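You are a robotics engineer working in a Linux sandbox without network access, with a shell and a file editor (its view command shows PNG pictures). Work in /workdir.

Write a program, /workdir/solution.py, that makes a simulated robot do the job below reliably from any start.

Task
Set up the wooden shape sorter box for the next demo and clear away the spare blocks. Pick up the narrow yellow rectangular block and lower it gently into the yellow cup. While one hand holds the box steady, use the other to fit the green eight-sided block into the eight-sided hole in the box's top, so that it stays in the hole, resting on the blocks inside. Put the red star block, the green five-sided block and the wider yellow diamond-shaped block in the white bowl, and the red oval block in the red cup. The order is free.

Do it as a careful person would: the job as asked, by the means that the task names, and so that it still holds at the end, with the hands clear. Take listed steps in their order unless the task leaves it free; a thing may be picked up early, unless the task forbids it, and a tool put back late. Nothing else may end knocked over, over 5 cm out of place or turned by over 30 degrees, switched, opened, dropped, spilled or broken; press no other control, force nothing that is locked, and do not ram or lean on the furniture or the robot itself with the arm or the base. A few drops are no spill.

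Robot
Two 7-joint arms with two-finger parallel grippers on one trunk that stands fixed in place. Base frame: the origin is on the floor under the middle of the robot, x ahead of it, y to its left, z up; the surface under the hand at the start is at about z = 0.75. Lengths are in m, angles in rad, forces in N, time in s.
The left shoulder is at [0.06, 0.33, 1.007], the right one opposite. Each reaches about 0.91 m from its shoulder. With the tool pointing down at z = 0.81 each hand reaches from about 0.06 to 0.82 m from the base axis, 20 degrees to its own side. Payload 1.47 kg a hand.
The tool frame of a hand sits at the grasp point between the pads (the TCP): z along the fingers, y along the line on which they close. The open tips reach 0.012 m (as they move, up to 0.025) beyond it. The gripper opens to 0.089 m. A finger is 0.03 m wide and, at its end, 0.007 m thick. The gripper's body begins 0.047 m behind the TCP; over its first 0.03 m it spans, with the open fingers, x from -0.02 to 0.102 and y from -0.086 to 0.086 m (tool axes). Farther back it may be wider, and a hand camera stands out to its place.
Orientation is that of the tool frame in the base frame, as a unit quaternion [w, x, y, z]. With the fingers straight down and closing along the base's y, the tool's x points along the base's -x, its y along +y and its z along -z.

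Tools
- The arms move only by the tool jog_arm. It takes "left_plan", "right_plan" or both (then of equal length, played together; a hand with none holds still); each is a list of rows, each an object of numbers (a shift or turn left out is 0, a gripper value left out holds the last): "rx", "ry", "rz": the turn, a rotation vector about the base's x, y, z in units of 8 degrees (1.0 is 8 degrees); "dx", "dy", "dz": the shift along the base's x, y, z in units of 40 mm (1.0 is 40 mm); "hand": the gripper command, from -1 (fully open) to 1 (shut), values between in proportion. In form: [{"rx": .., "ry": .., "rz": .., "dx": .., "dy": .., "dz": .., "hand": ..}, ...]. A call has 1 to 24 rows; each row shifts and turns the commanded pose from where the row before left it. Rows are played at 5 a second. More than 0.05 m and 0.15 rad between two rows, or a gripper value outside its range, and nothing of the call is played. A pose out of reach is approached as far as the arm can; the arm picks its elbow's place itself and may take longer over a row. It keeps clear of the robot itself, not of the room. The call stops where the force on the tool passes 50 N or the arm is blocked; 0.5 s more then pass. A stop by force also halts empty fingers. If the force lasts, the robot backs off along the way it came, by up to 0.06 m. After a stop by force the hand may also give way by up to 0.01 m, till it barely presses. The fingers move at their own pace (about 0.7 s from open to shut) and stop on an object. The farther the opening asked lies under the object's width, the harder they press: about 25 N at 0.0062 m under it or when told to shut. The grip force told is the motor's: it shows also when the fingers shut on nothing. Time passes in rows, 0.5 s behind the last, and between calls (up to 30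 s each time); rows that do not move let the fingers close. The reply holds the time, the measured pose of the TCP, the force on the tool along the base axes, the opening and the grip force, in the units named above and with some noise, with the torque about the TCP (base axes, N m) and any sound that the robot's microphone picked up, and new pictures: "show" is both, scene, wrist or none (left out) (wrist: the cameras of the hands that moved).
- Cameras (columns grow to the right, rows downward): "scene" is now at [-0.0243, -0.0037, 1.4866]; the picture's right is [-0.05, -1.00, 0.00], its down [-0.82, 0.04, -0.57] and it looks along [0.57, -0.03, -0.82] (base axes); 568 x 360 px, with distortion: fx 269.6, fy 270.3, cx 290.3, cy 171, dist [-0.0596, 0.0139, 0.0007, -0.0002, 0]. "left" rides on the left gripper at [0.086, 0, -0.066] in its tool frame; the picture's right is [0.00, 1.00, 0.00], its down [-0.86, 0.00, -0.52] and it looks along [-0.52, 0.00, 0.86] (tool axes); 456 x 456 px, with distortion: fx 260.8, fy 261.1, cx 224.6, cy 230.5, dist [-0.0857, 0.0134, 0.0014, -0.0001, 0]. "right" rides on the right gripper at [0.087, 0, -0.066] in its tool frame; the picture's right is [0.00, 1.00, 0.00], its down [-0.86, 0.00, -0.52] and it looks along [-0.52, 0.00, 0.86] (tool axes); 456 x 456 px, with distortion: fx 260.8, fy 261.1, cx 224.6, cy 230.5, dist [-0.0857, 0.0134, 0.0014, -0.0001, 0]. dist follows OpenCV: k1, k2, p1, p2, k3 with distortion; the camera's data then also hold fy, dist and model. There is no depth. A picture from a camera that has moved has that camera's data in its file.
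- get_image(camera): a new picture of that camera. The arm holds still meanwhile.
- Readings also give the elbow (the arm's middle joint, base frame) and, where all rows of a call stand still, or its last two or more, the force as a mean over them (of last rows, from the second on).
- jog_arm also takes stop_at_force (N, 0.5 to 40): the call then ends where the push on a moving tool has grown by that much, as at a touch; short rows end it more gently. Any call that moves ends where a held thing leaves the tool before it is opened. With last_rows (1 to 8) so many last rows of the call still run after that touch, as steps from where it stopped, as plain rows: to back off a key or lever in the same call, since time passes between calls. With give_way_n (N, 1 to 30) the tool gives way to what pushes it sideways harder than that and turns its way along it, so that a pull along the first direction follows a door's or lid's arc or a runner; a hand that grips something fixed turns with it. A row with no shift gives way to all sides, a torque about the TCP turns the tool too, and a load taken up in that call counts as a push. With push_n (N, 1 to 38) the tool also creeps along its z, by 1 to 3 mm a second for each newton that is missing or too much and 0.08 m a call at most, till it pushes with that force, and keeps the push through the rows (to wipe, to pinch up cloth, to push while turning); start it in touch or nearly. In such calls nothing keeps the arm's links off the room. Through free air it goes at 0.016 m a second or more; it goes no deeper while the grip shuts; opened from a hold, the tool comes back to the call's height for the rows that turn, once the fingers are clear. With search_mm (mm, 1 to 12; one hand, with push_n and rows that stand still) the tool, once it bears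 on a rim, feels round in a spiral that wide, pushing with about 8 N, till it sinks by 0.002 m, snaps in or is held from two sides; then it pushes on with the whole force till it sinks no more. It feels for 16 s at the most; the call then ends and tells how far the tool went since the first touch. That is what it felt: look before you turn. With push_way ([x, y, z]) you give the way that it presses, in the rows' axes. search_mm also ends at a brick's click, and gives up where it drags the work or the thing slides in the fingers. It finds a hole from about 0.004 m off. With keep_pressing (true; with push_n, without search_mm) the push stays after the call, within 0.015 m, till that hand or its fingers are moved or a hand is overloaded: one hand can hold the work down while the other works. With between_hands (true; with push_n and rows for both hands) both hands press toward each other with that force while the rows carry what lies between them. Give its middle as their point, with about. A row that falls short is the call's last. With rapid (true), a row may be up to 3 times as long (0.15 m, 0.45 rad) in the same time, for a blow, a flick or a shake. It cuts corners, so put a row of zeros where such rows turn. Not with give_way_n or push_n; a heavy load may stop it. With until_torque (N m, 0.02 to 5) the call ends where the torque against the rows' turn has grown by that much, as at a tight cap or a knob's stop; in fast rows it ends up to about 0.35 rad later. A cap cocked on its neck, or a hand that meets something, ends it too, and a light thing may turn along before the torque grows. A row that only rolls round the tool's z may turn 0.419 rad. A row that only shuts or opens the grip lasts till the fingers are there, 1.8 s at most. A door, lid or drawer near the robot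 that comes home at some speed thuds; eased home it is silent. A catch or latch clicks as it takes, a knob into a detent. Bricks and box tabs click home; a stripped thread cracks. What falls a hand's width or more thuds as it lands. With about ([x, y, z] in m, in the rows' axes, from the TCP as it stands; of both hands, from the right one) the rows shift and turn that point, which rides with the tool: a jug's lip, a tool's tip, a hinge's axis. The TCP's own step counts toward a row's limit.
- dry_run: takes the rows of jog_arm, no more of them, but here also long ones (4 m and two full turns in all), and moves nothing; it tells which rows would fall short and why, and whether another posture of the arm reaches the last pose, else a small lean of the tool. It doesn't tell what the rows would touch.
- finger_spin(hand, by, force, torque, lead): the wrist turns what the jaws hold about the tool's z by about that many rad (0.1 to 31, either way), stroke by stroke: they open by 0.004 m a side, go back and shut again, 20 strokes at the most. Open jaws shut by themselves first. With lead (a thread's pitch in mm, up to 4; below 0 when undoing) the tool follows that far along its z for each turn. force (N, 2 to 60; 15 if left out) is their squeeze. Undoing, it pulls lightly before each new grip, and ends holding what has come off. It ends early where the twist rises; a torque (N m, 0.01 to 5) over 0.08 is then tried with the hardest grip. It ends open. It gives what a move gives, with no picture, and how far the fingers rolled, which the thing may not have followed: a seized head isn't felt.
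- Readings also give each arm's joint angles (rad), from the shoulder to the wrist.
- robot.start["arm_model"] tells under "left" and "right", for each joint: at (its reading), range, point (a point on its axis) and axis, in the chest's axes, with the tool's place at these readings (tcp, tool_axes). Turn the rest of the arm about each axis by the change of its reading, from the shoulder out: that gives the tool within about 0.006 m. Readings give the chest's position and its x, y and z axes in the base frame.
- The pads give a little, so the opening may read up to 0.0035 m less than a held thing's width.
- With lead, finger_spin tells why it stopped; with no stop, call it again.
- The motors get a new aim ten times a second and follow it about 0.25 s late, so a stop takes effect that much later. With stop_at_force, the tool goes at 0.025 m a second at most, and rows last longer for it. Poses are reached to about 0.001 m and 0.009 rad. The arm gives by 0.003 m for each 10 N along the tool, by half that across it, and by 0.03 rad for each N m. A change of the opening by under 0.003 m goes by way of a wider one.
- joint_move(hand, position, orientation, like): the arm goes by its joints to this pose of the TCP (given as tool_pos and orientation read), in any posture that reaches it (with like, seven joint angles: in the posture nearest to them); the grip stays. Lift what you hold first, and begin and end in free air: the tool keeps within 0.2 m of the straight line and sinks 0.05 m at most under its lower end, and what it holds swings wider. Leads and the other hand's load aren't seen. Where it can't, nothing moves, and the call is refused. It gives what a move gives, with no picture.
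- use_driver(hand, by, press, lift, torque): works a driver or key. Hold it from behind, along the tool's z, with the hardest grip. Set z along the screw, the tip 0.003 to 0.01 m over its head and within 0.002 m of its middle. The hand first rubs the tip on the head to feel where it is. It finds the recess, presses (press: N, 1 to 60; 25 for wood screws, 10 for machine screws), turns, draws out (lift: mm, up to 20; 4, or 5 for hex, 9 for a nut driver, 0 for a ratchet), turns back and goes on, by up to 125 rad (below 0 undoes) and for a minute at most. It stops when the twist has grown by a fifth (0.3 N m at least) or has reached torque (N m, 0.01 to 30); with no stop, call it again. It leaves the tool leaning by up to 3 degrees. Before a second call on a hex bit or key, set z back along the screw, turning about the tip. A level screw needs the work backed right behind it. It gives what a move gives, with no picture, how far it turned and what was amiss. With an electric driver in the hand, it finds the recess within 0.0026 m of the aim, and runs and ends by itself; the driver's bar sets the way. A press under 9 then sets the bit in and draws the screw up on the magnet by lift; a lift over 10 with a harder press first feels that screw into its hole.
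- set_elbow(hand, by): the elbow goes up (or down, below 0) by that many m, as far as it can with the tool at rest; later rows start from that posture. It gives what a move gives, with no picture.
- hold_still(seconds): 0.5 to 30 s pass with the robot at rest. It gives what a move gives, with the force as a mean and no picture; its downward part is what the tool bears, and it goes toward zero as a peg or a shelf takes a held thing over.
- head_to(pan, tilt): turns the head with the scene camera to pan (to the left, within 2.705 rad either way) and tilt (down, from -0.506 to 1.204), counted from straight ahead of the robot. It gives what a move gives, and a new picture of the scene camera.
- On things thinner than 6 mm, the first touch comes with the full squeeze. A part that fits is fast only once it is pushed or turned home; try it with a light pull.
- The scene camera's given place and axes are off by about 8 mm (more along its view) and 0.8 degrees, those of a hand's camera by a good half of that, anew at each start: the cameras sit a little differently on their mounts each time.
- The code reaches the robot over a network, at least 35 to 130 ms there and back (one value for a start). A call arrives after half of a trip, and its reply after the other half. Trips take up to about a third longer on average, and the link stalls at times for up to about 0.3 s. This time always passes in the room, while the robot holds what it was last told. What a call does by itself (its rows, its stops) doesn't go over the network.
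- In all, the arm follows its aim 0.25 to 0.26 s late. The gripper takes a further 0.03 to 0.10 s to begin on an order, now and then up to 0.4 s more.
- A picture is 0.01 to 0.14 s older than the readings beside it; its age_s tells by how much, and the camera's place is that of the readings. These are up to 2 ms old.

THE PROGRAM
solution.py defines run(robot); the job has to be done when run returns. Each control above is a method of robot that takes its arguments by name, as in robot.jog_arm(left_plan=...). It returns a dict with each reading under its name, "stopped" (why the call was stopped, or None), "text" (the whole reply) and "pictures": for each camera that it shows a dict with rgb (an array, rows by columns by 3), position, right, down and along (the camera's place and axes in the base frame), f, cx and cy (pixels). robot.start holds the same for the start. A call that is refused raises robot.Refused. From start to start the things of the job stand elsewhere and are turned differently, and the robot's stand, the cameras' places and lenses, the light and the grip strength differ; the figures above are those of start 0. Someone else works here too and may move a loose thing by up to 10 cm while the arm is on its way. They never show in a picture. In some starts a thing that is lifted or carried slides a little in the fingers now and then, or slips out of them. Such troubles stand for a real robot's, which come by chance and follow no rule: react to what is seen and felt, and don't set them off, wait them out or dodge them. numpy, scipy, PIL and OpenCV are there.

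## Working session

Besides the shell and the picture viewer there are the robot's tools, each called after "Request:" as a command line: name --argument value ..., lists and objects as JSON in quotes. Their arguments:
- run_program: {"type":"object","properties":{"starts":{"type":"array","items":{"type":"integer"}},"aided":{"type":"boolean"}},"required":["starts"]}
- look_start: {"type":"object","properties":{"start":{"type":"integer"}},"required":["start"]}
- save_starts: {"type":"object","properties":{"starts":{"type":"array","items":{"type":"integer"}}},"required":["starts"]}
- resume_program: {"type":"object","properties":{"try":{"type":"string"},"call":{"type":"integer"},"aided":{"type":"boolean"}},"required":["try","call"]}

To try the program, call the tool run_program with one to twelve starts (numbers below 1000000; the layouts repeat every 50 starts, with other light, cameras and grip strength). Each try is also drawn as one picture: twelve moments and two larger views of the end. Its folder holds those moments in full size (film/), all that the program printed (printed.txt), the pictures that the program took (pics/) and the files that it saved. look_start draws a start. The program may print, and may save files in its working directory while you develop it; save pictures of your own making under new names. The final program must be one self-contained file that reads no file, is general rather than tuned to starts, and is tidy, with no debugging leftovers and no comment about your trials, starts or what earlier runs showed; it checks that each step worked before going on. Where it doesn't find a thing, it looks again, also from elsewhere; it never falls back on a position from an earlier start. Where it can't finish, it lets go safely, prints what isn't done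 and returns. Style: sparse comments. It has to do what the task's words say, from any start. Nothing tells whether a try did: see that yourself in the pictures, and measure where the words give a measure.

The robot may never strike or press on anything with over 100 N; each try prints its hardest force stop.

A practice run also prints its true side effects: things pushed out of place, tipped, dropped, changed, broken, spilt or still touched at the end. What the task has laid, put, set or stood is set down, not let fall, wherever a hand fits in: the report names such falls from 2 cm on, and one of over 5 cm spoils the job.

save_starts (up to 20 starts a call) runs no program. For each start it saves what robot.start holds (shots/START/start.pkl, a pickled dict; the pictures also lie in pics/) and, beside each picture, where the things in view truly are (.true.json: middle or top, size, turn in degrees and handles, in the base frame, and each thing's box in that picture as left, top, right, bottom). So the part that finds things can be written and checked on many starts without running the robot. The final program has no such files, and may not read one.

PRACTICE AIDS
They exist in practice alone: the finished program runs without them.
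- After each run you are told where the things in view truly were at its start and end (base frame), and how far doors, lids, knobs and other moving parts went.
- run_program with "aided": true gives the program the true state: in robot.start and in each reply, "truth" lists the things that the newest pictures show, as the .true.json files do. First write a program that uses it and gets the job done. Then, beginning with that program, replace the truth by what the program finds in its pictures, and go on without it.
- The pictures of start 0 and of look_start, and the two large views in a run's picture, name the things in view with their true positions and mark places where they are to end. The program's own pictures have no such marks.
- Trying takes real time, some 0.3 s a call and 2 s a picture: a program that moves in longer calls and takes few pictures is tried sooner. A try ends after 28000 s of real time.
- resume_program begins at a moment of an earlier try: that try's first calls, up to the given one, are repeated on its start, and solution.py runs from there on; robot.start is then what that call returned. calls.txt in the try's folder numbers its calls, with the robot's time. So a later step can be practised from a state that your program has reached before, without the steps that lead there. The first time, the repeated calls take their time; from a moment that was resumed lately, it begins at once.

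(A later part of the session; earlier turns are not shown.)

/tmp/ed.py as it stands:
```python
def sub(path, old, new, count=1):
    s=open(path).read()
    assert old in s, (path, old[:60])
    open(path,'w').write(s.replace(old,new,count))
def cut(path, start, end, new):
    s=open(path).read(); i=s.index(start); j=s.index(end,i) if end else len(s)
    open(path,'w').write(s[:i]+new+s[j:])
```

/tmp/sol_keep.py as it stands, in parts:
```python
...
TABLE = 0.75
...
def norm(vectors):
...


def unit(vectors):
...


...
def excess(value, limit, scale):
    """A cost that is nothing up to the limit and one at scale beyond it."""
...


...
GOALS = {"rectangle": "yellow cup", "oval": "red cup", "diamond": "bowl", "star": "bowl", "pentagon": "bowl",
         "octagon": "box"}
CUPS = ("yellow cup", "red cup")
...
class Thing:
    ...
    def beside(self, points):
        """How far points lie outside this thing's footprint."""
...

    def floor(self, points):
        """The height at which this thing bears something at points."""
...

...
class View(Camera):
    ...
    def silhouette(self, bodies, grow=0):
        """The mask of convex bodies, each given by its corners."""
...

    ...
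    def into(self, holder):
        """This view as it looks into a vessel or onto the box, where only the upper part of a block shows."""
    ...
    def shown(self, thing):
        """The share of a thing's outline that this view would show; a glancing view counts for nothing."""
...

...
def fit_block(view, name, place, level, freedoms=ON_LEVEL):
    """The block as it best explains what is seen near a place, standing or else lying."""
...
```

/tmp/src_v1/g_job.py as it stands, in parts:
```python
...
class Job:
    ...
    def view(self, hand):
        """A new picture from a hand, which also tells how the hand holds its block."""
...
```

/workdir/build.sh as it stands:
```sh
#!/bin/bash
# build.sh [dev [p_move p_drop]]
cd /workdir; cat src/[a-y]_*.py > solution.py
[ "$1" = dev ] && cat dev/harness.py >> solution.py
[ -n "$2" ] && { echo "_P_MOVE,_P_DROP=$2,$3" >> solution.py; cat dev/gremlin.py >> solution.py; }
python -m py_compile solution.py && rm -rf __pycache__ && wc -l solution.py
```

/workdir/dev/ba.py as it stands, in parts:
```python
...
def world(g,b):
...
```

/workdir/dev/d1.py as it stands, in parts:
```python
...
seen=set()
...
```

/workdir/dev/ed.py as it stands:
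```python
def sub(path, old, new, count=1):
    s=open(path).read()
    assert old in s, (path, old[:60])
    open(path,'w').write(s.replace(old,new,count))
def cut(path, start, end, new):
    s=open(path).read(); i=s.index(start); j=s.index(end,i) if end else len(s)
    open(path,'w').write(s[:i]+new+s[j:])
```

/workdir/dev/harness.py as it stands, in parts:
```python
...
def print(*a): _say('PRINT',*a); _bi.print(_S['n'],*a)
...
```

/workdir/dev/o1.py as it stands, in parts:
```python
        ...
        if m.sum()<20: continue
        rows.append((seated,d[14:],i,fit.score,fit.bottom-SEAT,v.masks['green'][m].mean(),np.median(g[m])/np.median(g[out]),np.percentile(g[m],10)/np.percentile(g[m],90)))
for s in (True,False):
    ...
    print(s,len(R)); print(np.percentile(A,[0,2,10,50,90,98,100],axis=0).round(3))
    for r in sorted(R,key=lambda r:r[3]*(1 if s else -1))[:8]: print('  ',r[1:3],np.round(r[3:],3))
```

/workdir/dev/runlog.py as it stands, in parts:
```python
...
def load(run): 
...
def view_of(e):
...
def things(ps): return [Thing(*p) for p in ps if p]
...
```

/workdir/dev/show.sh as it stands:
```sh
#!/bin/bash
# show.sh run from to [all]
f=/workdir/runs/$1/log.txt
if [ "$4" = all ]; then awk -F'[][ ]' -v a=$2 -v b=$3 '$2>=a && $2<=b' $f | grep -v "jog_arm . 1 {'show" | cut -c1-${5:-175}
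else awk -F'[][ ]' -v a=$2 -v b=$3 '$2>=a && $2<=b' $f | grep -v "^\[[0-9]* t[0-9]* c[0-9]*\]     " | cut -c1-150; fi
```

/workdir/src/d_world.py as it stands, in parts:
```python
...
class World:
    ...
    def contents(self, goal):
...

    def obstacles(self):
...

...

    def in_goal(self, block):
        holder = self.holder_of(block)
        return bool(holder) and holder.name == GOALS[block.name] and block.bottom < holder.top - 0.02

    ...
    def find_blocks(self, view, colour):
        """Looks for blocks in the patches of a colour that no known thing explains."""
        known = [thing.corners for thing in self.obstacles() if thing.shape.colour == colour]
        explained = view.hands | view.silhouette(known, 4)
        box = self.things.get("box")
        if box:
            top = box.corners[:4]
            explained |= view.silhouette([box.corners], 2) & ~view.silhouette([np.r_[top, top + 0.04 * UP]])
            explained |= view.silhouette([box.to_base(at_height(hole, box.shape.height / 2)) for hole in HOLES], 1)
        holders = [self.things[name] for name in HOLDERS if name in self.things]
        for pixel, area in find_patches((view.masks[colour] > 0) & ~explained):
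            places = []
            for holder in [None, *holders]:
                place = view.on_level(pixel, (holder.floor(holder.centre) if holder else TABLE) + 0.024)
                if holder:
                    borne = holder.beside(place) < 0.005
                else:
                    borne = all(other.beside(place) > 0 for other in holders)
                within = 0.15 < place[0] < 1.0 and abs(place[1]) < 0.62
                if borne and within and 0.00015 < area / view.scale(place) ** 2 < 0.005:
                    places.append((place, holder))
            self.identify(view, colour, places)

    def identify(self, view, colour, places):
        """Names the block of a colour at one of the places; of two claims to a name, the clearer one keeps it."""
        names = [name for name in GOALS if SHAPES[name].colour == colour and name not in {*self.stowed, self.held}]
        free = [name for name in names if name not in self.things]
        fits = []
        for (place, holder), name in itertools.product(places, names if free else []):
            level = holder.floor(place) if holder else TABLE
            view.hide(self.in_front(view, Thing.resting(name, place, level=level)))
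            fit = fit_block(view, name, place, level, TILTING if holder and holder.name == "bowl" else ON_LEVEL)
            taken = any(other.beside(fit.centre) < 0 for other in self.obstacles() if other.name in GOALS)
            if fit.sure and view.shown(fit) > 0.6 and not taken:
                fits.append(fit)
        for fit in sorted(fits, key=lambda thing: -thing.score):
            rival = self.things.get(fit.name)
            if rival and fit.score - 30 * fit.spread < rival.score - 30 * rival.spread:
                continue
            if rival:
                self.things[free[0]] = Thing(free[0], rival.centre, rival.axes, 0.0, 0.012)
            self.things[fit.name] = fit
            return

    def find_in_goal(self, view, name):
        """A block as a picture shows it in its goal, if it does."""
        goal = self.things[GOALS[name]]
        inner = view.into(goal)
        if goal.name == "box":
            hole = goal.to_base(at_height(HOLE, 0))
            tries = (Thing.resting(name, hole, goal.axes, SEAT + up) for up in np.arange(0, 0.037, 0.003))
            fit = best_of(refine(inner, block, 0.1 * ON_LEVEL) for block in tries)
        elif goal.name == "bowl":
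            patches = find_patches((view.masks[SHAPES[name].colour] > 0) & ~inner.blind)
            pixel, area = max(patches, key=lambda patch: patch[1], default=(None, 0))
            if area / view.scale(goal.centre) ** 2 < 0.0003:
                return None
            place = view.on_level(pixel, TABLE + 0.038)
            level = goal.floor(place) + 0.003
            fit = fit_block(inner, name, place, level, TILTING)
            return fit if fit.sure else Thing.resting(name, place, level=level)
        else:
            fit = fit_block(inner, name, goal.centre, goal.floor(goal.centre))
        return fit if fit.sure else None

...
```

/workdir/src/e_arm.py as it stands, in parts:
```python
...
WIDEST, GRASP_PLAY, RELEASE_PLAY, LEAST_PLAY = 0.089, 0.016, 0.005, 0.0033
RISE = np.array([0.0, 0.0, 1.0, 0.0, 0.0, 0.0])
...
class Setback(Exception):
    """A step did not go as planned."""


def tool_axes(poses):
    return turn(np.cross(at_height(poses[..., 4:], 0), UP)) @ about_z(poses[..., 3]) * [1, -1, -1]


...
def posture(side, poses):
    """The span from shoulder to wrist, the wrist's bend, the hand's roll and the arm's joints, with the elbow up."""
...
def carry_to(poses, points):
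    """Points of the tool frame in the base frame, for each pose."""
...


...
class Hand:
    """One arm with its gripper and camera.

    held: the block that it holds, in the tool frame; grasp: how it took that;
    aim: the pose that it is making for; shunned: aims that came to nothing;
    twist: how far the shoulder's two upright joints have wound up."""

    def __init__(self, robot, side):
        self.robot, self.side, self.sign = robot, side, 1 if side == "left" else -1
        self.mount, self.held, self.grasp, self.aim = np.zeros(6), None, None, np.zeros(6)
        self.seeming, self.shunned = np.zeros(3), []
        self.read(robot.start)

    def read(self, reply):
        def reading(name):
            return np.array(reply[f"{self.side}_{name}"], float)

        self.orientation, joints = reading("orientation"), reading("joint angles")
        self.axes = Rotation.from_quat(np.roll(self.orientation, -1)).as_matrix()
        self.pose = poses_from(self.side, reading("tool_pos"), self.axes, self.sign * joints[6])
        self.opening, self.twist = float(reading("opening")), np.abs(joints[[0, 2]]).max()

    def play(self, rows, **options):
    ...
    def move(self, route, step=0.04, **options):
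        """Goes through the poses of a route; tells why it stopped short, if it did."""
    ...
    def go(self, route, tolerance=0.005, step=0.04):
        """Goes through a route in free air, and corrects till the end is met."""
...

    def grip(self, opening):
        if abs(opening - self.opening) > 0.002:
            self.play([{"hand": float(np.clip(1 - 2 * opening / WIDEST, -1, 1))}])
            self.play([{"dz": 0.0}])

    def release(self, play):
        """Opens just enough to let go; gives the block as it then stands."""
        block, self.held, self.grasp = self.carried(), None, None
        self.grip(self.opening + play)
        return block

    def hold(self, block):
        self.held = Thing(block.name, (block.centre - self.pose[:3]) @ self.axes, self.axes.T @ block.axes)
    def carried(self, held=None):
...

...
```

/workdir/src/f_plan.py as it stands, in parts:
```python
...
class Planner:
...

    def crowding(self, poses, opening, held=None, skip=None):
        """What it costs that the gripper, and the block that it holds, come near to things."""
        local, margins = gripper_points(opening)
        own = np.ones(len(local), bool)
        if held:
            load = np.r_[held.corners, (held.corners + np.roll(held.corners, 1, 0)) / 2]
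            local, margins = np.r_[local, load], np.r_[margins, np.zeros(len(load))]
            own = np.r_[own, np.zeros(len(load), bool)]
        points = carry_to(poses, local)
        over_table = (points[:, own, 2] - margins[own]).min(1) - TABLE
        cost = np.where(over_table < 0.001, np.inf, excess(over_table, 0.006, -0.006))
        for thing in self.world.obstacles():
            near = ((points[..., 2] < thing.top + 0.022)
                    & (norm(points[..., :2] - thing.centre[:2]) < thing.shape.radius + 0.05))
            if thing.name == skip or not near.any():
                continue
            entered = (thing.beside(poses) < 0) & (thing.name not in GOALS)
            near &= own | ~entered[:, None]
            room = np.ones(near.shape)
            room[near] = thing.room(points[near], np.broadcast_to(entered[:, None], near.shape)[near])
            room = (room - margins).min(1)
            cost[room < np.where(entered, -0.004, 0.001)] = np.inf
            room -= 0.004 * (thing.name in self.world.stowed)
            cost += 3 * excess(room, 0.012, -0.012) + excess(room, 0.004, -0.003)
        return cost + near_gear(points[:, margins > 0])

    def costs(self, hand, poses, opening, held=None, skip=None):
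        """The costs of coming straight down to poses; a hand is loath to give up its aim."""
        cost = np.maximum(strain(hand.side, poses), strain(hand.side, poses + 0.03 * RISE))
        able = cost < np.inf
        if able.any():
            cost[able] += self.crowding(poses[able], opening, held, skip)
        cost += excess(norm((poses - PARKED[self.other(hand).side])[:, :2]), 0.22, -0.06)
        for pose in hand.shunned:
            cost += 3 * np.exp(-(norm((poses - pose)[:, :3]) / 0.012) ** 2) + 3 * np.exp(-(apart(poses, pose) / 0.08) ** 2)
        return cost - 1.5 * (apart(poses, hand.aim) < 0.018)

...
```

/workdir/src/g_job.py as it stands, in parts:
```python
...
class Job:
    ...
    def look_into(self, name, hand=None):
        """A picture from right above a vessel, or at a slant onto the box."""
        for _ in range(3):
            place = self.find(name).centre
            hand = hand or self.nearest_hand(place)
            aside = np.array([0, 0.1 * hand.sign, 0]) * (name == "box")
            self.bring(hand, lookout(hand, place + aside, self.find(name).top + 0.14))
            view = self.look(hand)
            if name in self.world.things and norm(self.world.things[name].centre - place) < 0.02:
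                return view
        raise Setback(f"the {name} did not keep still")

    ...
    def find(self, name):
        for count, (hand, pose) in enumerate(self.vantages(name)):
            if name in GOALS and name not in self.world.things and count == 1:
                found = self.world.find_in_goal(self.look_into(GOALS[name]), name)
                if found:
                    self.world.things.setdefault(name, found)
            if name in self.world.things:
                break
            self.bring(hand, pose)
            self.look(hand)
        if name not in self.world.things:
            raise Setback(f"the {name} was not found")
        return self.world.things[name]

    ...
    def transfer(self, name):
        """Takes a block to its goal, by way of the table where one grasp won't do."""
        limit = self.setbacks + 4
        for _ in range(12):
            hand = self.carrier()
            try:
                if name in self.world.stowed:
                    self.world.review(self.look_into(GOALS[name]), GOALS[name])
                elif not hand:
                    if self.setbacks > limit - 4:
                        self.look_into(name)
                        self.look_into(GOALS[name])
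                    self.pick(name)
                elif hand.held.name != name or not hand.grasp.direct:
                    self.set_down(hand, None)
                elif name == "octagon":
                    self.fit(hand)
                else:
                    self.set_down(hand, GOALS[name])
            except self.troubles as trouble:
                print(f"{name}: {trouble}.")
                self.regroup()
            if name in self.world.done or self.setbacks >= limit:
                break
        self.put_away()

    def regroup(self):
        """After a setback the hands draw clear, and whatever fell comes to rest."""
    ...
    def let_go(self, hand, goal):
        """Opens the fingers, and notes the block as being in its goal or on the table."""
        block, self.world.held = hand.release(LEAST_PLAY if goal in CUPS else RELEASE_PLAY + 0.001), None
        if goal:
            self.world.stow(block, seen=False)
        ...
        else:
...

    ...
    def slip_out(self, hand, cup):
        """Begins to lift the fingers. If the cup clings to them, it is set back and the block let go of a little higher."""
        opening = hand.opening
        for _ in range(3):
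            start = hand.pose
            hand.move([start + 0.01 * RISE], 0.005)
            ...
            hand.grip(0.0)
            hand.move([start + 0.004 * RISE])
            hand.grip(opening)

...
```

View /tmp/s.png

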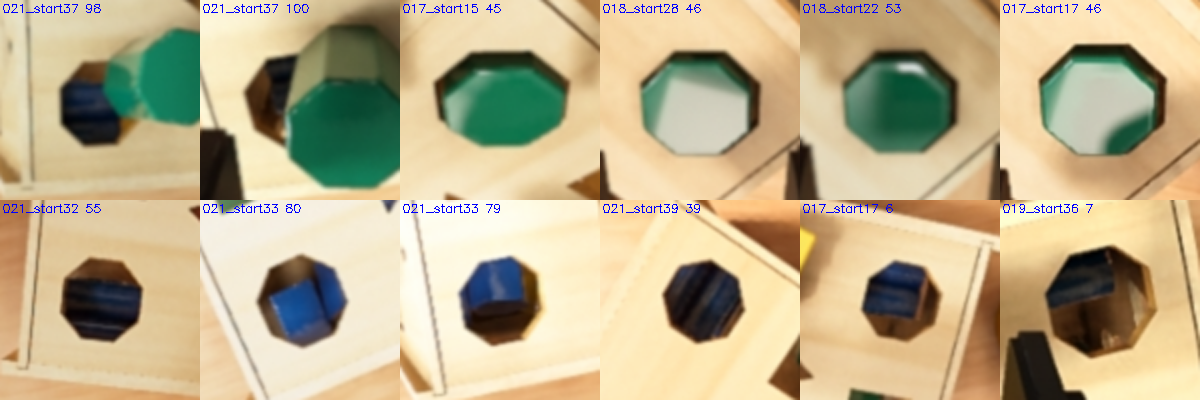

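```bash
cd /workdir && cat > dev/o3.py <<'E'
from runlog import *
import glob,sys
rows=[]
for d in sorted(glob.glob('/workdir/runs/0[12][1789]_start*')):
    if '011' in d: continue
    try: L=load(d.split('/')[-1])
    except Exception: continue
    for name in ('rectangle','oval'):
      k=0; cupn=GOALS[name]
      for i,e in enumerate(L):
        T={t.name:t for t in things(e['after'])}
        if cupn not in T or e['held'] or not e['done'] and not e['before']: continue
        cup=T[cupn]; o=np.array(e['pic']['position'])
        if unit(o-cup.centre)[2]<0.93 or norm(o-cup.centre)>0.32 or norm(o-cup.centre)<0.2: continue
        v=view_of(e)
        if v.shown(cup)<0.85: continue
        tr=e['all'].get(name+' block')
        inn=tr is not None and cup.beside(np.array(tr['centre']))<0
        k+=1
        if k>5: continue
        fit=fit_block(v.into(cup),name,cup.centre,cup.floor(cup.centre))
        rows.append((inn,name,d[14:],i,fit.score,fit.upright,norm((fit.centre-cup.centre)[:2]),unit(o-cup.centre)[2]))
for n in ('rectangle','oval'):
  for s in (True,False):
    R=[r for r in rows if r[0]==s and r[1]==n]; A=np.array([r[4:] for r in R],float)
    print(n,s,len(R)); print(np.percentile(A[:,0],[0,2,10,50,90,98,100]).round(3))
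    for r in sorted(R,key=lambda r:r[4]*(1 if s else -1))[:6]: print('  ',r[2:4],np.round(np.array(r[4:],float)*[1,1,1000,1],2))
E
cd dev && OMP_NUM_THREADS=1 timeout 570 python o3.py
```

```text
rectangle True 45
[0.37 0.39 0.55 0.78 0.85 0.86 0.86]
   ('021_start38', 50) [0.37 1.   3.72 1.  ]
   ('021_start38', 48) [ 0.39  1.   11.04  0.99]
   ('021_start38', 52) [0.4  1.   3.76 1.  ]
   ('021_start38', 55) [0.4 1.  3.6 1. ]
   ('017_start19', 12) [0.55 1.   1.97 1.  ]
   ('018_start21', 17) [0.55 1.   6.26 1.  ]
rectangle False 5
[0.13 0.13 0.13 0.14 0.19 0.2  0.2 ]
   ('021_start3', 26) [ 0.2   1.   17.85  1.  ]
   ('021_start3', 33) [ 0.16  1.   14.37  1.  ]
   ('021_start3', 40) [ 0.14  1.   15.96  1.  ]
   ('021_start3', 19) [ 0.14  1.   15.21  1.  ]
   ('021_start3', 11) [ 0.13  1.   13.81  1.  ]
oval True 35
[0.5  0.51 0.54 0.64 0.72 0.78 0.83]
   ('019_start32', 20) [0.5  1.   1.75 1.  ]
   ('017_start19', 24) [0.52 1.   2.62 1.  ]
   ('021_start32', 25) [0.53 1.   2.9  1.  ]
   ('017_start15', 19) [0.53 1.   1.06 1.  ]
   ('018_start28', 19) [0.56 1.   1.73 1.  ]
   ('017_start11', 19) [0.56 1.   1.77 1.  ]
oval False 12
[0.16 0.16 0.17 0.21 0.25 0.25 0.25]
   ('021_start39', 29) [ 0.25  1.   13.62  1.  ]
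   ('021_start39', 17) [ 0.25  1.   12.5   0.94]
   ('021_start39', 18) [ 0.25  1.   14.06  1.  ]
   ('021_start33', 26) [0.23 1.   8.88 1.  ]
   ('021_start39', 19) [ 0.22  1.   17.43  1.  ]
   ('017_start9', 14) [ 0.21  1.   17.7   1.  ]
```

```bash
cd /workdir && dev/show.sh 021_start39 58 110 | grep -v "travel\|see [0-9]* \(box\|bowl\|.* cup\)" | cut -c1-150 | head -30; dev/show.sh 021_start39 232 450 | grep -E "oval|==" | head -20 | cut -c1-150;  echo; dev/show.sh 021_start38 170 224 | grep -v travel| cut -c1-150 | head -50
```

```text
[59 t115 c23] == set_down ['red cup']
[60 t116 c23] PRINT oval: it slipped out of the fingers.
[60 t116 c23] == regroup []
[64 t123 c24]   see 16 oval [ 0.643 -0.148  0.765] LYING s0.78 sp8 ERR [ 0.8  0.5 -0.1] -90 tilt 90/90
[66 t127 c25]   see 17 oval [ 0.642 -0.148  0.765] LYING s0.72 sp5 ERR [ 0.3  0.4 -0.1] 89 tilt 90/90
[66 t127 c25]   see 17 pentagon [ 0.407 -0.12   0.77 ] s0.85 sp7 ERR [1.  0.1 0. ] 1 tilt 0/0
[68 t130 c25]   see 18 oval [ 0.643 -0.148  0.765] LYING s0.88 sp6 ERR [ 0.7  0.2 -0.1] 90 tilt 90/90
[68 t130 c25] == pick ['oval']
[68 t130 c27]  grasp oval right [ 0.643 -0.148  0.789  0.818 -0.    -0.   ] cost 11.9 direct True w 0.04
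[72 t137 c28]   see 19 oval [ 0.642 -0.147  0.765] LYING s0.82 sp5 ERR [ 0.4  0.7 -0.1] -90 tilt 90/90
[72 t137 c28]   see 19 diamond [ 0.32  -0.176  0.77 ] s0.68 sp9 ERR [2.1 0.6 0. ] -2 tilt 0/0
[72 t137 c28]   see 19 pentagon [ 0.408 -0.119  0.77 ] s0.76 sp7 ERR [2.5 0.8 0. ] -1 tilt 0/0
[72 t137 c28]  grasp oval right [ 0.642 -0.147  0.789  0.823 -0.    -0.   ] cost 10.4 direct True w 0.04
[74 t140 c28]   see 20 oval [ 0.642 -0.148  0.765] LYING s0.72 sp3 ERR [ 0.1  0.  -0.1] 90 tilt 90/90
[74 t140 c28]  grasp oval right [ 0.642 -0.148  0.789  0.818 -0.    -0.   ] cost 10.4 direct True w 0.04
[76 t143 c28]  lower (5,) False miss [-0.3  0.5 -0.9 -1.9  2.6 -1. ]
[79 t146 c29]   fit  21 s0.24 moved [-0.6 -0.6  0.9] [ 0.8 -0.2 -1.2]
[79 t146 c29]   held oval [ 0.642 -0.148  0.765] LYING s0.00 sp3 ERR [ 0.1 -1.  -0.1] -89 tilt 90/90 [-1.192  0.023  1.295]
[80 t148 c29] == set_down ['red cup']
[82 t152 c29]   fit  22 s0.65 moved [ 1.6 -0.7 -0.8] [ 0.1 -9.   0.5]
[82 t152 c29]   held oval [ 0.699 -0.077  0.919] LYING s0.00 sp3 ERR [-0.5  0.9  0.2] -1 tilt 90/90 [-1.192  0.023  1.295]
[84 t155 c30]   fit  23 s0.56 moved [-0.8 -0.2  0.7] [ 0.1 -1.5 -0. ]
[84 t155 c30]   held oval [ 0.698 -0.074  0.923] LYING s0.00 sp3 ERR [-0.6  0.9 -0.9] 1 tilt 90/90 [-1.192  0.023  1.295]
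[86 t158 c31]   fit  24 s0.57 moved [ 0.2 -0.4 -0. ] [0.4 0.5 0. ]
[86 t158 c31]   held oval [ 0.698 -0.074  0.854] LYING s0.00 sp3 ERR [-0.8  1.1 -0.4] 34 tilt 90/90 [-1.192  0.023  1.295]
[88 t163 c31]  lower (4,) False miss [ 0.5  0.2  0.7  2.3 -2.8 -0.8]
[90 t166 c31]  lower (3, 0.0015) True miss [ 0.5  0.2 12.6 -6.1  3.5 -1.7]
[94 t170 c31]  slip_out z0.781 s0.53 [-0.7 -0.9  0. ]
[94 t170 c31]  slip_out z0.790 s0.79 [0.  1.3 0. ]
[95 t171 c31]  lower (4,) False miss [ 0.  -0.2  0.  -0.   0.   0. ]
[232 t440 c56] PRINT oval: the oval was not found.
[232 t440 c56] == regroup []
[233 t442 c56] == transfer ['diamond']
[233 t442 c56] == pick ['diamond']
[237 t451 c59]   see 85 oval [ 0.375 -0.3    0.77 ] s0.65 sp6 ERR [0.3 1.3 0. ] 0 tilt 0/0
[239 t454 c60]   see 86 oval [ 0.375 -0.298  0.77 ] s0.66 sp4 ERR [0.4 2.9 0. ] 1 tilt 0/0
[248 t468 c61] == set_down ['bowl']
[249 t472 c61] == regroup []
[255 t482 c62]   see 89 oval [ 0.376 -0.3    0.77 ] s0.84 sp5 ERR [0.6 0.7 0. ] -0 tilt 0/0
[257 t485 c63]   see 90 oval [ 0.376 -0.301  0.77 ] s0.71 sp6 ERR [ 0.5 -0.2  0. ] 2 tilt 0/0
[257 t485 c63] == pick ['diamond']
[261 t491 c63]   see 91 oval [ 0.376 -0.3    0.77 ] s0.72 sp5 ERR [1.1 0.9 0. ] -1 tilt 0/0
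[269 t502 c64] == set_down ['bowl']
[273 t508 c66]   see 95 oval [ 0.377 -0.301  0.77 ] s0.80 sp6 ERR [1.5 0.1 0. ] -1 tilt 0/0
[282 t524 c67] == transfer ['star']
[282 t524 c67] == pick ['star']
[294 t546 c73] == set_down ['bowl']
[297 t553 c74]   see 100 oval [ 0.375 -0.301  0.77 ] s0.77 sp7 ERR [-0.3 -0.2  0. ] 0 tilt 0/0
[299 t556 c75]   see 101 oval [ 0.375 -0.302  0.77 ] s0.80 sp5 ERR [-0.3 -0.5  0. ] 1 tilt 0/0
[308 t574 c76] == transfer ['pentagon']

[171 t327 c52] == set_down ['bowl']
[172 t333 c53] PRINT pentagon: it slipped out of the fingers.
[172 t333 c53] == regroup []
[176 t340 c53]   see 44 yellow cup [ 0.456 -0.189  0.78 ] s0.99 sp8 ERR [ 0.6 -0.4]
[178 t344 c54]   see 45 bowl [ 0.415 -0.364  0.778] s1.10 sp5 ERR [-0.2  0.5]
[178 t344 c54]   see 45 yellow cup [ 0.455 -0.19   0.78 ] s0.97 sp6
[178 t344 c54]  in_goal 45 pentagon NOT SEEN
[182 t351 c55]   see 47 yellow cup [ 0.455 -0.188  0.78 ] s0.92 sp8
[182 t351 c55]   see 47 pentagon [ 0.478 -0.184  0.774] s0.48 sp8 ERR [ 14.1   9.2 -40. ] 1 tilt 0/0
[184 t355 c56]   see 48 bowl [ 0.415 -0.363  0.778] s1.01 sp6 ERR [0.1 1.9]
[184 t355 c56]   see 48 yellow cup [ 0.455 -0.188  0.78 ] s0.97 sp5
[184 t355 c56]   see 48 pentagon LOST
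[186 t358 c56]   see 49 pentagon [ 0.461 -0.195  0.774] s0.41 sp7 ERR [ -3.4  -1.7 -40. ] 2 tilt 0/0
[188 t361 c57]   see 50 bowl [ 0.415 -0.363  0.778] s1.03 sp6 ERR [-0.1  1.9]
[188 t361 c57]   see 50 yellow cup [ 0.454 -0.188  0.78 ] s0.98 sp5
[188 t361 c57]   see 50 pentagon LOST
[190 t363 c57]   see 51 pentagon [ 0.467 -0.194  0.774] s0.37 sp7 ERR [  2.8  -0.5 -40. ] 0 tilt 0/0
[192 t366 c58]   see 52 bowl [ 0.415 -0.363  0.778] s1.03 sp6 ERR [-0.2  1.9]
[192 t366 c58]   see 52 yellow cup [ 0.454 -0.188  0.78 ] s0.98 sp5
[192 t366 c58]   see 52 pentagon LOST
[192 t366 c58] PRINT pentagon: the pentagon did not keep still.
[192 t366 c58] == regroup []
[198 t376 c59]   see 54 bowl [ 0.415 -0.365  0.778] s1.10 sp5 ERR [-0.1  0.4]
[198 t376 c59]   see 54 pentagon [ 0.467 -0.187  0.803] s0.44 sp6 ERR [  2.6   6.5 -11.4] -7 tilt 0/0
[198 t376 c59]  in_goal 54 pentagon NOT SEEN
[200 t380 c59]   see 55 yellow cup [ 0.455 -0.188  0.78 ] s0.94 sp6
[200 t380 c59]   see 55 pentagon [ 0.464 -0.194  0.803] s0.51 sp5 ERR [  0.   -1.1 -11.4] 1 tilt 0/0
[202 t383 c60]   see 56 bowl [ 0.415 -0.365  0.778] s1.10 sp5 ERR [-0.3  0.5]
[202 t383 c60]   see 56 yellow cup [ 0.455 -0.19   0.78 ] s0.98 sp6
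[202 t383 c60]   see 56 pentagon [ 0.467 -0.187  0.803] s0.45 sp6 ERR [  2.7   6.4 -11.4] -8 tilt 0/0
[202 t383 c60] == pick ['pentagon']
[202 t383 c60]  grasp pentagon right [ 0.466 -0.185  0.83   0.464 -0.    -0.   ] cost 21.4 direct True w 0.0342
[206 t389 c60]   see 57 yellow cup [ 0.455 -0.188  0.78 ] s0.98 sp6
[206 t389 c60]   see 57 pentagon [ 0.461 -0.196  0.803] s0.33 sp5 ERR [ -2.6  -2.7 -11.4] -1 tilt 0/0
[206 t389 c60]  grasp pentagon right [ 0.46  -0.193  0.829  2.48   0.316 -0.246] cost 19.7 direct True w 0.0342
[208 t394 c62]   see 58 bowl [ 0.414 -0.367  0.778] s0.79 sp7 ERR [-1.2 -2.3]
[208 t394 c62]   see 58 yellow cup [ 0.455 -0.19   0.78 ] s0.87 sp5 ERR [-0.5 -0.6]
[208 t394 c62]   see 58 pentagon LOST
[210 t402 c63]   see 59 bowl [ 0.415 -0.363  0.778] s1.11 sp8 ERR [0.3 1.6]
[212 t405 c63]   see 60 bowl [ 0.415 -0.365  0.778] s1.10 sp5 ERR [0.1 0.4]
[212 t405 c63]  in_goal 60 pentagon NOT SEEN
[214 t410 c64]   see 61 pentagon [ 0.448 -0.192  0.774] s0.37 sp8 ERR [-15.7   1.2 -40. ] 10 tilt 0/0
[214 t410 c64]  grasp pentagon NONE
[214 t410 c64] PRINT pentagon: no grasp has room.
[214 t410 c64] == regroup []
[217 t416 c65]   see 62 bowl [ 0.415 -0.363  0.778] s1.02 sp6 ERR [-0.   1.9]
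[217 t416 c65]   see 62 yellow cup [ 0.454 -0.188  0.78 ] s0.97 sp5
[217 t416 c65]   see 62 pentagon [ 0.477 -0.191  0.774] s0.44 sp5 ERR [ 12.5   2.6 -40. ] -0 tilt 0/0
[219 t419 c66]   see 63 bowl [ 0.415 -0.364  0.778] s0.99 sp6 ERR [0.2 1.2]
[219 t419 c66]   see 63 yellow cup [ 0.455 -0.188  0.78 ] s0.96 sp5
```

```bash
cd /workdir && dev/show.sh 021_start39 84 146 all 150 | grep -v "see [0-9]* \(box\|bowl\|yellow cup\|diamond\|star\|pentagon\)" | head -64 | tail -56; cd dev; OMP_NUM_THREADS=1 python runlog.py 021_start39 22 23 24 25 26 27 28 29 30
```

```text
[88 t163 c31]  lower (4,) False miss [ 0.5  0.2  0.7  2.3 -2.8 -0.8]
[89 t165 c31]     jog_arm r 14 {'stop_at_force': 3}  pos [0.6988, -0.0785, 0.7992] f [0.2, 0.2, 0.1] w 0.0397 26.6 J [ 0.   0.9  0.4  1.3 -0.3  0.9 -0
[89 t165 c31]       text: stopped in row 7 (right hand): the force on the tool changed by as much as was asked; the commanded pose now lies on the row
[90 t166 c31]     hold_still r 0 {'seconds': 0.5}  pos [0.6989, -0.0785, 0.7992] f [0.2, 0.1, 0.8] w 0.0397 26.8 J [ 0.   0.9  0.4  1.3 -0.3  0.9 -0.9
[90 t166 c31]  lower (3, 0.0015) True miss [ 0.5  0.2 12.6 -6.1  3.5 -1.7]
[91 t167 c31]     jog_arm r 1  {'hand': 0.03370786516853941} pos [0.6988, -0.0785, 0.7991] f [-0.4, -0.1, 0.1] w 0.0416 0.0 J [ 0.   0.9  0.4  1.3 -0.
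[92 t168 c31]     jog_arm r 1   pos [0.6989, -0.0785, 0.7992] f [-0.1, 0.7, 0.0] w 0.0416 0.1 J [ 0.   0.9  0.4  1.3 -0.3  0.9 -0.9] el 1.1484 
[93 t169 c31]     jog_arm r 4   pos [0.6986, -0.0786, 0.8086] f [-0.2, 0.6, -0.4] w 0.0416 0.1 J [ 0.   0.9  0.4  1.3 -0.2  0.9 -0.9] el 1.1537 
[94 t170 c31]  slip_out z0.781 s0.53 [-0.7 -0.9  0. ]
[94 t170 c31]  slip_out z0.790 s0.79 [0.  1.3 0. ]
[95 t171 c31]     jog_arm r 3 {'stop_at_force': 4}  pos [0.6989, -0.0787, 0.7992] f [0.2, 0.1, 0.1] w 0.0416 0.1 J [ 0.   0.9  0.4  1.3 -0.2  0.9 -0.9
[95 t171 c31]  lower (4,) False miss [ 0.  -0.2  0.  -0.   0.   0. ]
[96 t172 c31]     jog_arm r 1  {'hand': 1.0} pos [0.6989, -0.0786, 0.7993] f [0.2, 0.7, -0.3] w 0.0398 26.5 J [ 0.   0.9  0.4  1.3 -0.2  0.9 -0.9] el 
[97 t173 c31]     jog_arm r 1   pos [0.6988, -0.0786, 0.7993] f [-0.4, 0.5, 0.2] w 0.0398 26.4 J [ 0.   0.9  0.4  1.3 -0.2  0.9 -0.9] el 1.1516 
[98 t174 c31]     jog_arm r 2   pos [0.6986, -0.0783, 0.8036] f [0.1, -0.7, -0.7] w 0.0398 27.1 J [ 0.   0.9  0.4  1.3 -0.2  0.9 -0.9] el 1.1547 
[99 t176 c31]     jog_arm r 4   pos [0.6988, -0.0783, 0.8129] f [0.3, -0.7, 0.2] w 0.0398 27.1 J [ 0.   0.9  0.4  1.3 -0.2  0.9 -0.9] el 1.1568 
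[100 t176 c32]  slip_out z0.781 s0.85 [0.1 1.8 0. ]
[100 t176 c32]  slip_out z0.790 s0.42 [0.7 0.2 0. ]
[101 t178 c32]     jog_arm r 6   pos [0.6985, -0.0782, 0.8952] f [-0.3, 0.6, 0.0] w 0.0398 26.8 J [ 0.   0.8  0.5  1.2 -0.2  1.1 -0.9] el 1.1796 
[101 t178 c32]  travel right [ 0.643 -0.1    0.952  0.375  0.279  0.11 ]
[102 t181 c32]     jog_arm r 12   pos [0.643, -0.1004, 0.952] f [0.6, -0.3, -1.3] w 0.0398 27.3 J [ 0.1  0.3  0.3  1.8 -0.1  0.8  0.1] el 1.2678 
[103 t182 c32]  in_goal 27 oval NOT SEEN
[103 t182 c32]  travel right [ 0.644 -0.096  1.05   0.381  0.278  0.112]
[104 t184 c32]     jog_arm r 4   pos [0.6428, -0.097, 1.05] f [0.7, -0.7, -0.3] w 0.0398 26.3 J [ 0.1  0.3  0.3  1.5 -0.1  1.   0.1] el 1.2726 
[105 t185 c33]  travel right [ 0.643 -0.1    0.952  0.375  0.279  0.11 ]
[106 t186 c33]     jog_arm r 4   pos [0.6432, -0.1018, 0.9523] f [-0.3, 0.8, -0.2] w 0.0398 26.8 J [ 0.1  0.3  0.3  1.8 -0.1  0.8  0.1] el 1.2653 
[107 t187 c33]  in_goal 29 oval NOT SEEN
[107 t187 c33]  travel right [ 0.743 -0.093  1.05   0.333  0.283  0.098]
[108 t190 c33]     jog_arm r 8   pos [0.7444, -0.092, 1.0504] f [-0.7, 0.1, -0.3] w 0.0398 26.8 J [ 0.2  0.8  0.2  0.8 -0.2  1.3  0.1] el 1.1857 
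[109 t191 c33]  travel right [0.584 0.006 1.05  0.571 0.252 0.162]
[110 t193 c34]     jog_arm r 8   pos [0.584, 0.0062, 1.0498] f [-0.6, -0.3, 0.4] w 0.0398 27.3 J [ 0.3  0.3  0.4  1.6 -0.1  1.   0.1] el 1.2731 
[111 t194 c34]   see 31 octagon [0.563 0.297 0.77 ] s0.72 sp9 ERR [-0.3 -0.8  0. ] 2 tilt 0/0
[111 t194 c34]  travel right [ 0.576 -0.201  1.05   0.245  0.291  0.073]
[112 t197 c34]     jog_arm r 9   pos [0.5758, -0.2014, 1.0499] f [0.6, 0.3, -0.7] w 0.0398 26.5 J [ 0.  -0.1  0.2  2.   0.   0.9 -0. ] el 1.3015 
[113 t198 c34]  travel right [ 0.28 -0.5   1.1  -0.5   0.    0.  ]
[114 t201 c34]     jog_arm r 15   pos [0.2794, -0.5001, 1.1] f [0.0, 0.7, 0.3] w 0.0398 26.8 J [-0.4 -0.7 -0.2  2.2 -0.1  1.6 -0. ] el 1.2652 
[114 t201 c34]  travel left [0.42 0.22 1.12 0.   0.3  0.  ]
[115 t204 c34]     jog_arm l 11   pos [0.4212, 0.2199, 1.1206] f [0.5, -0.3, 0.4] w 0.0885 0.0 J [ 0.2 -0.6  0.1  2.2 -0.   1.2  0.3] el 1.2798 
[116 t205 c35]   see 33 octagon [0.563 0.298 0.77 ] s0.88 sp9 ERR [-0.1  0.1  0. ] 2 tilt 0/0
[116 t205 c35]  travel left [0.58 0.08 1.12 0.   0.3  0.  ]
[117 t208 c35]     jog_arm l 9   pos [0.5796, 0.0811, 1.1198] f [0.3, 0.2, 0.6] w 0.0885 0.1 J [ 0.2  0.1  0.3  1.5 -0.2  1.2  0.6] el 1.2914 
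[118 t208 c35]   see 34 octagon [0.563 0.298 0.77 ] s0.75 sp10 ERR [ 0.4 -0.2  0. ] 4 tilt 0/0
[118 t208 c35]  travel left [0.58 0.08 1.1  0.   0.65 0.  ]
[119 t211 c35]     jog_arm l 6   pos [0.5797, 0.0788, 1.1003] f [-0.3, 1.3, 0.2] w 0.0885 0.0 J [ 0.2 -0.1  0.3  2.  -0.5  0.7  0.8] el 1.3019 
[120 t211 c35]  travel left [0.28 0.5  1.1  0.5  0.   0.  ]
[121 t215 c36]     jog_arm l 16   pos [0.28, 0.4998, 1.0981] f [-0.1, -0.2, 0.7] w 0.0885 0.0 J [-0.1 -0.8 -0.4  2.2 -0.3  1.6  0.2] el 1.2573 
[121 t215 c36]  travel right [ 0.42 -0.24  1.12  0.    0.3   0.  ]
[122 t218 c36]     jog_arm r 11   pos [0.4222, -0.2387, 1.1201] f [-0.1, 0.3, 0.1] w 0.0398 26.7 J [-0.1 -0.6  0.3  2.2  0.1  1.2  0.1] el 1.2768 
[123 t219 c36]  travel right [ 0.6  -0.26  1.12  0.    0.3   0.  ]
[124 t222 c36]     jog_arm r 8   pos [0.5987, -0.2613, 1.1195] f [0.0, 0.2, -0.6] w 0.0398 26.7 J [-0.2 -0.   0.3  1.7 -0.   1.1  0.2] el 1.3015 
[125 t222 c36]  travel right [ 0.58 -0.2   1.1   0.    0.65  0.  ]
[126 t225 c37]     jog_arm r 6   pos [0.5797, -0.1996, 1.1001] f [-0.2, -0.1, 0.0] w 0.0398 26.6 J [-0.1 -0.3  0.4  2.2 -0.1  0.6  0.4] el 1.3035 
[127 t225 c37]  travel right [ 0.28 -0.5   1.1  -0.5   0.    0.  ]
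[128 t229 c37]     jog_arm r 14   pos [0.279, -0.4988, 1.0998] f [0.9, 0.6, 0.0] w 0.0398 26.7 J [-0.4 -0.7 -0.2  2.2 -0.1  1.6 -0. ] el 1.2666 
[128 t229 c37]  travel left [0.33 0.05 1.05 0.   0.3  0.  ]
[129 t233 c37]     jog_arm l 16   pos [0.3297, 0.0507, 1.0516] f [-0.1, 0.2, 0.1] w 0.0885 0.0 J [ 0.2 -0.6  0.6  2.3  0.1  1.1  0.7] el 1.2773 
```

View /tmp/s.png

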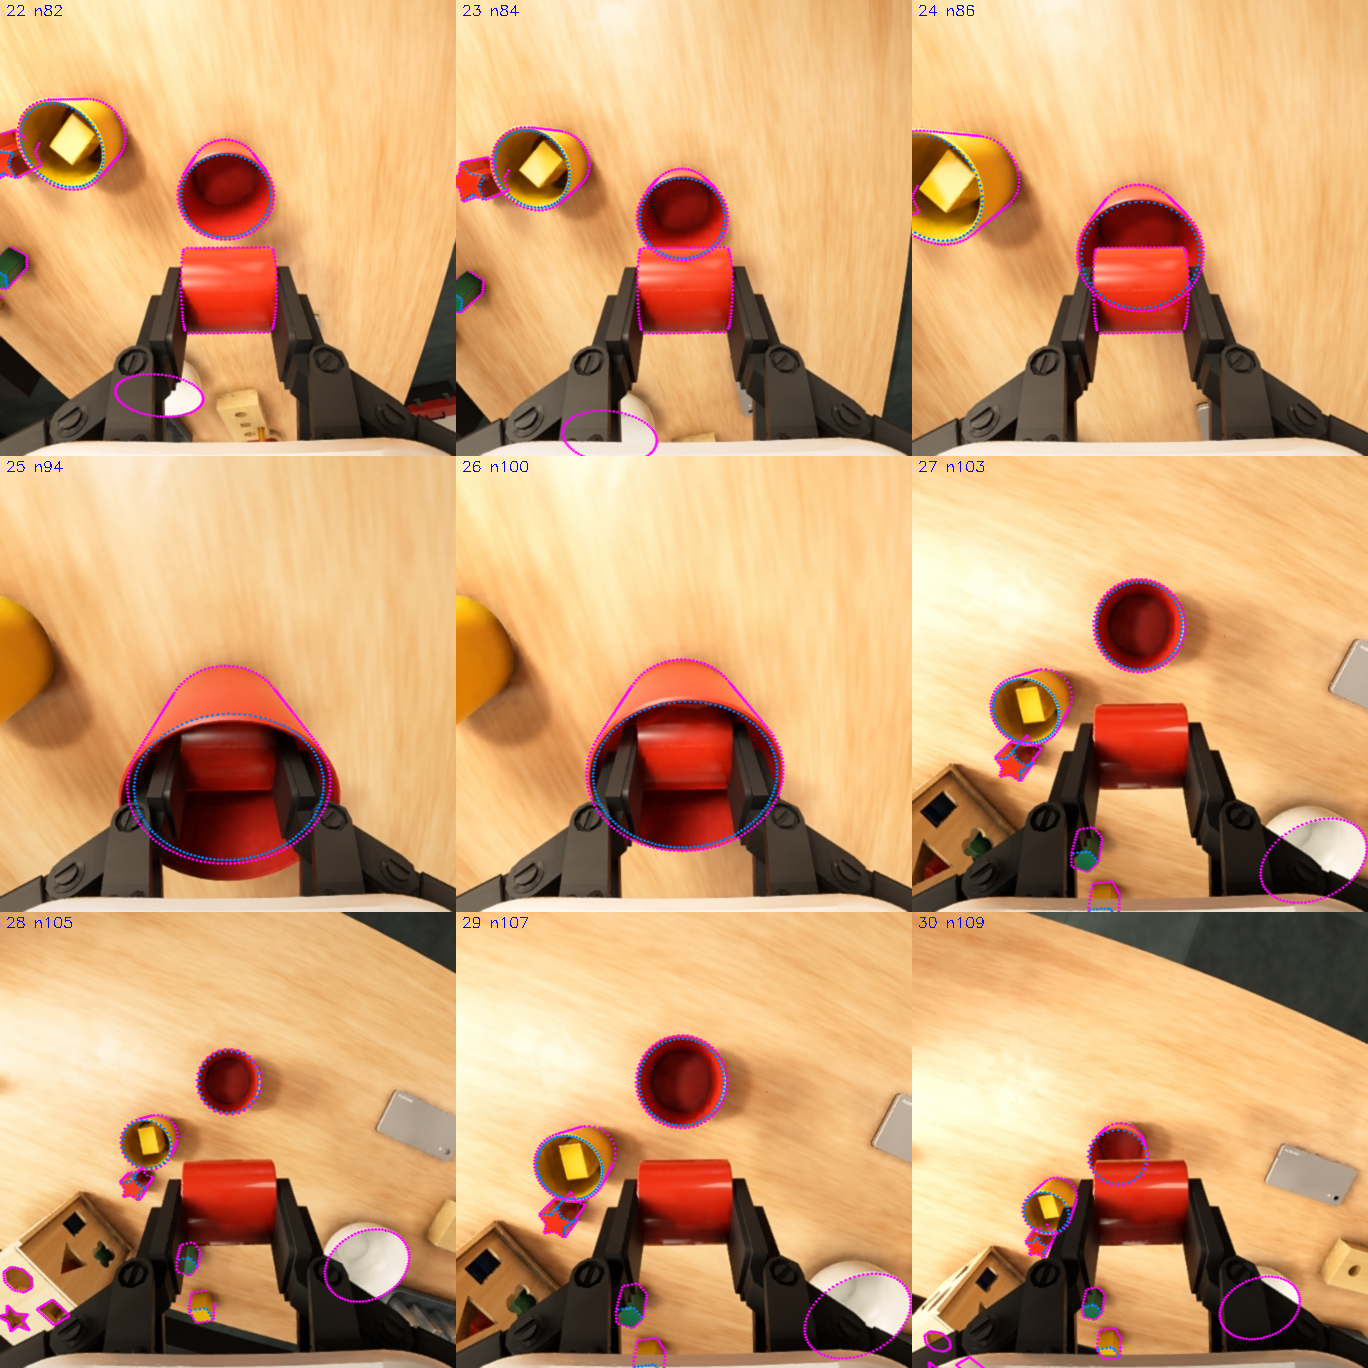

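```bash
cd /workdir && PYTHONPATH=dev python - <<'E'
from ed import *
sub('src/e_arm.py','''    def grip(self, opening):
        if abs(opening - self.opening) > 0.002:
            self.play([{"hand": float(np.clip(1 - 2 * opening / WIDEST, -1, 1))}])
            self.play([{"dz": 0.0}])

    def release(self, play):
        """Opens just enough to let go; gives the block as it then stands."""
        block, self.held, self.grasp = self.carried(), None, None
        self.grip(self.opening + play)
        return block
''','''    def grip(self, opening):
        if abs(opening - self.asked) > 0.002:
            self.asked = opening
            self.play([{"hand": float(np.clip(1 - 2 * opening / WIDEST, -1, 1))}])
            self.play([{"dz": 0.0}])

    def loosen(self, play):
        """Opens by just enough for the grip force to go."""
        self.grip(self.opening + play)
        while self.squeeze > 5 and self.asked < self.opening + 0.01:
            self.grip(self.asked + 0.0032)
''')
sub('src/e_arm.py','''        self.opening, self.twist = float(reading("opening")), np.abs(joints[[0, 2]]).max()
''','''        self.opening, self.squeeze = float(reading("opening")), float(reading("grip_force"))
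        self.twist = np.abs(joints[[0, 2]]).max()
''')
sub('src/e_arm.py','''        self.read(robot.start)
''','''        self.read(robot.start)
        self.asked = self.opening
''')
sub('src/e_arm.py','''    twist: how far''','''    asked: the opening last asked for; twist: how far''')
sub('src/g_job.py','''        block, self.world.held = hand.release(LEAST_PLAY if goal in CUPS else RELEASE_PLAY + 0.001), None
''','''        block = hand.carried()
        hand.held = hand.grasp = self.world.held = None
        hand.loosen(LEAST_PLAY if goal in CUPS else RELEASE_PLAY + 0.001)
''')
sub('src/g_job.py','''        opening = hand.opening
        for _ in range(3):
            start''','''        for _ in range(3):
            start''')
sub('src/g_job.py','''            hand.move([start + 0.004 * RISE])
            hand.grip(opening)''','''            hand.move([start + 0.004 * RISE])
            hand.loosen(LEAST_PLAY)''')
# forearm
sub('src/f_plan.py','''    def crowding(self, poses, opening, held=None, skip=None):
        """What it costs that the gripper, and the block that it holds, come near to things."""''','''    def crowding(self, hand, poses, opening, held=None, skip=None):
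        """What it costs that the gripper, the block that it holds and the forearm come near to things."""''')
sub('src/f_plan.py','''        points = carry_to(poses, local)
        over_table''','''        points, joints = carry_to(poses, local), posture(hand.side, poses)[3]
        forearm = np.linspace(joints[1], joints[2], 8)
        over_table''')
sub('src/f_plan.py','''        for thing in self.world.obstacles():
            near = (''','''        for thing in self.world.obstacles():
            if forearm[..., 2].min() < thing.top + 0.08:
                room = thing.room(forearm).min(0)
                cost += np.where(room < 0.055, np.inf, 3 * excess(room, 0.08, -0.025))
            near = (''')
sub('src/f_plan.py','self.crowding(poses[able]','self.crowding(hand, poses[able]')
# level on contents, octagon colour
sub('src/d_world.py','''    def in_goal(self, block):''','''    def level(self, holder, place):
        """The height at which a block would rest at a place in or on a holder, or else on the table."""
        if not holder:
            return TABLE
        under = [block.top for block in self.contents(holder.name) if holder.name in CUPS or block.beside(place) < -0.005]
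        return max([holder.floor(place), *under])

    def in_goal(self, block):''')
sub('src/d_world.py','''(holder.floor(holder.centre) if holder else TABLE) + 0.024)''','''self.level(holder, holder and holder.centre) + 0.024)''')
sub('src/d_world.py','''            level = holder.floor(place) if holder else TABLE
''','''            level = self.level(holder, place)
''')
sub('src/d_world.py','''for block in tries)
''','''for block in tries)
            face = view.silhouette([fit.corners[:8]]) & ~view.hands
            if np.maximum(view.masks["green"], view.masks["white"])[face].sum() <= 0.6 * face.sum():
                return None
''')
E
cd dev; sed -i "s/v.masks\['green'\]\[m\].mean()/np.maximum(v.masks['green'],v.masks['white'])[v.silhouette([fit.corners[:8]])\&~v.hands].mean()/; s/key=lambda r:r\[3\]/key=lambda r:r[5]/" o1.py;  OMP_NUM_THREADS=1 timeout 550 python o1.py
```

```text
True 35
[[0.15 0.   0.34 0.17 0.12]
 [0.23 0.   0.35 0.23 0.14]
 [0.43 0.   0.92 0.46 0.45]
 [0.58 0.   0.98 0.58 0.76]
 [0.67 0.   0.99 0.9  0.93]
 [0.72 0.01 0.99 0.94 0.93]
 [0.73 0.01 1.   0.97 0.94]]
   ('021_start37', 98) [0.15 0.   0.34 0.25 0.16]
   ('021_start37', 96) [0.57 0.01 0.35 0.17 0.12]
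   ('021_start37', 100) [0.26 0.   0.54 0.55 0.16]
   ('018_start22', 53) [0.44 0.   0.92 0.49 0.66]
   ('018_start28', 46) [0.43 0.   0.92 0.97 0.68]
   ('017_start17', 46) [0.48 0.   0.92 0.92 0.5 ]
   ('017_start11', 45) [0.62 0.   0.96 0.91 0.73]
   ('021_start37', 106) [0.6  0.   0.96 0.52 0.82]
False 51
[[0.04 0.   0.   0.11 0.13]
 [0.06 0.   0.   0.11 0.14]
 [0.1  0.   0.   0.14 0.16]
 [0.38 0.   0.02 0.19 0.24]
 [0.62 0.01 0.28 0.44 0.47]
 [0.88 0.02 0.93 1.01 0.95]
 [0.92 0.02 1.   1.03 1.  ]]
   ('018_start24', 19) [0.04 0.01 1.   1.   1.  ]
   ('017_start16', 13) [0.1  0.01 0.93 1.01 0.95]
   ('018_start21', 44) [0.06 0.02 0.78 1.03 0.56]
   ('017_start18', 31) [0.1  0.   0.66 0.98 0.2 ]
   ('021_start1', 7) [0.28 0.   0.31 0.44 0.24]
   ('021_start39', 7) [0.38 0.   0.28 0.27 0.25]
   ('017_start19', 7) [0.32 0.   0.23 0.25 0.24]
   ('017_start17', 8) [0.38 0.   0.23 0.39 0.26]
```

```bash
cd /workdir && PYTHONPATH=dev python - <<'E'
from ed import *
sub('src/e_arm.py','''    """A step did not go as planned."""
''','''    """A step did not go as planned."""


class NotFound(Setback):
    """A thing is nowhere to be seen."""
''')
sub('src/g_job.py','raise Setback(f"the {name} was not found")','raise NotFound(f"the {name} was not found")')
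sub('src/g_job.py','''                self.regroup()
            if name in self.world.done''','''                self.regroup()
                if isinstance(trouble, NotFound):
                    break
            if name in self.world.done''')
E
./build.sh dev
```

```text
1721 solution.py
```

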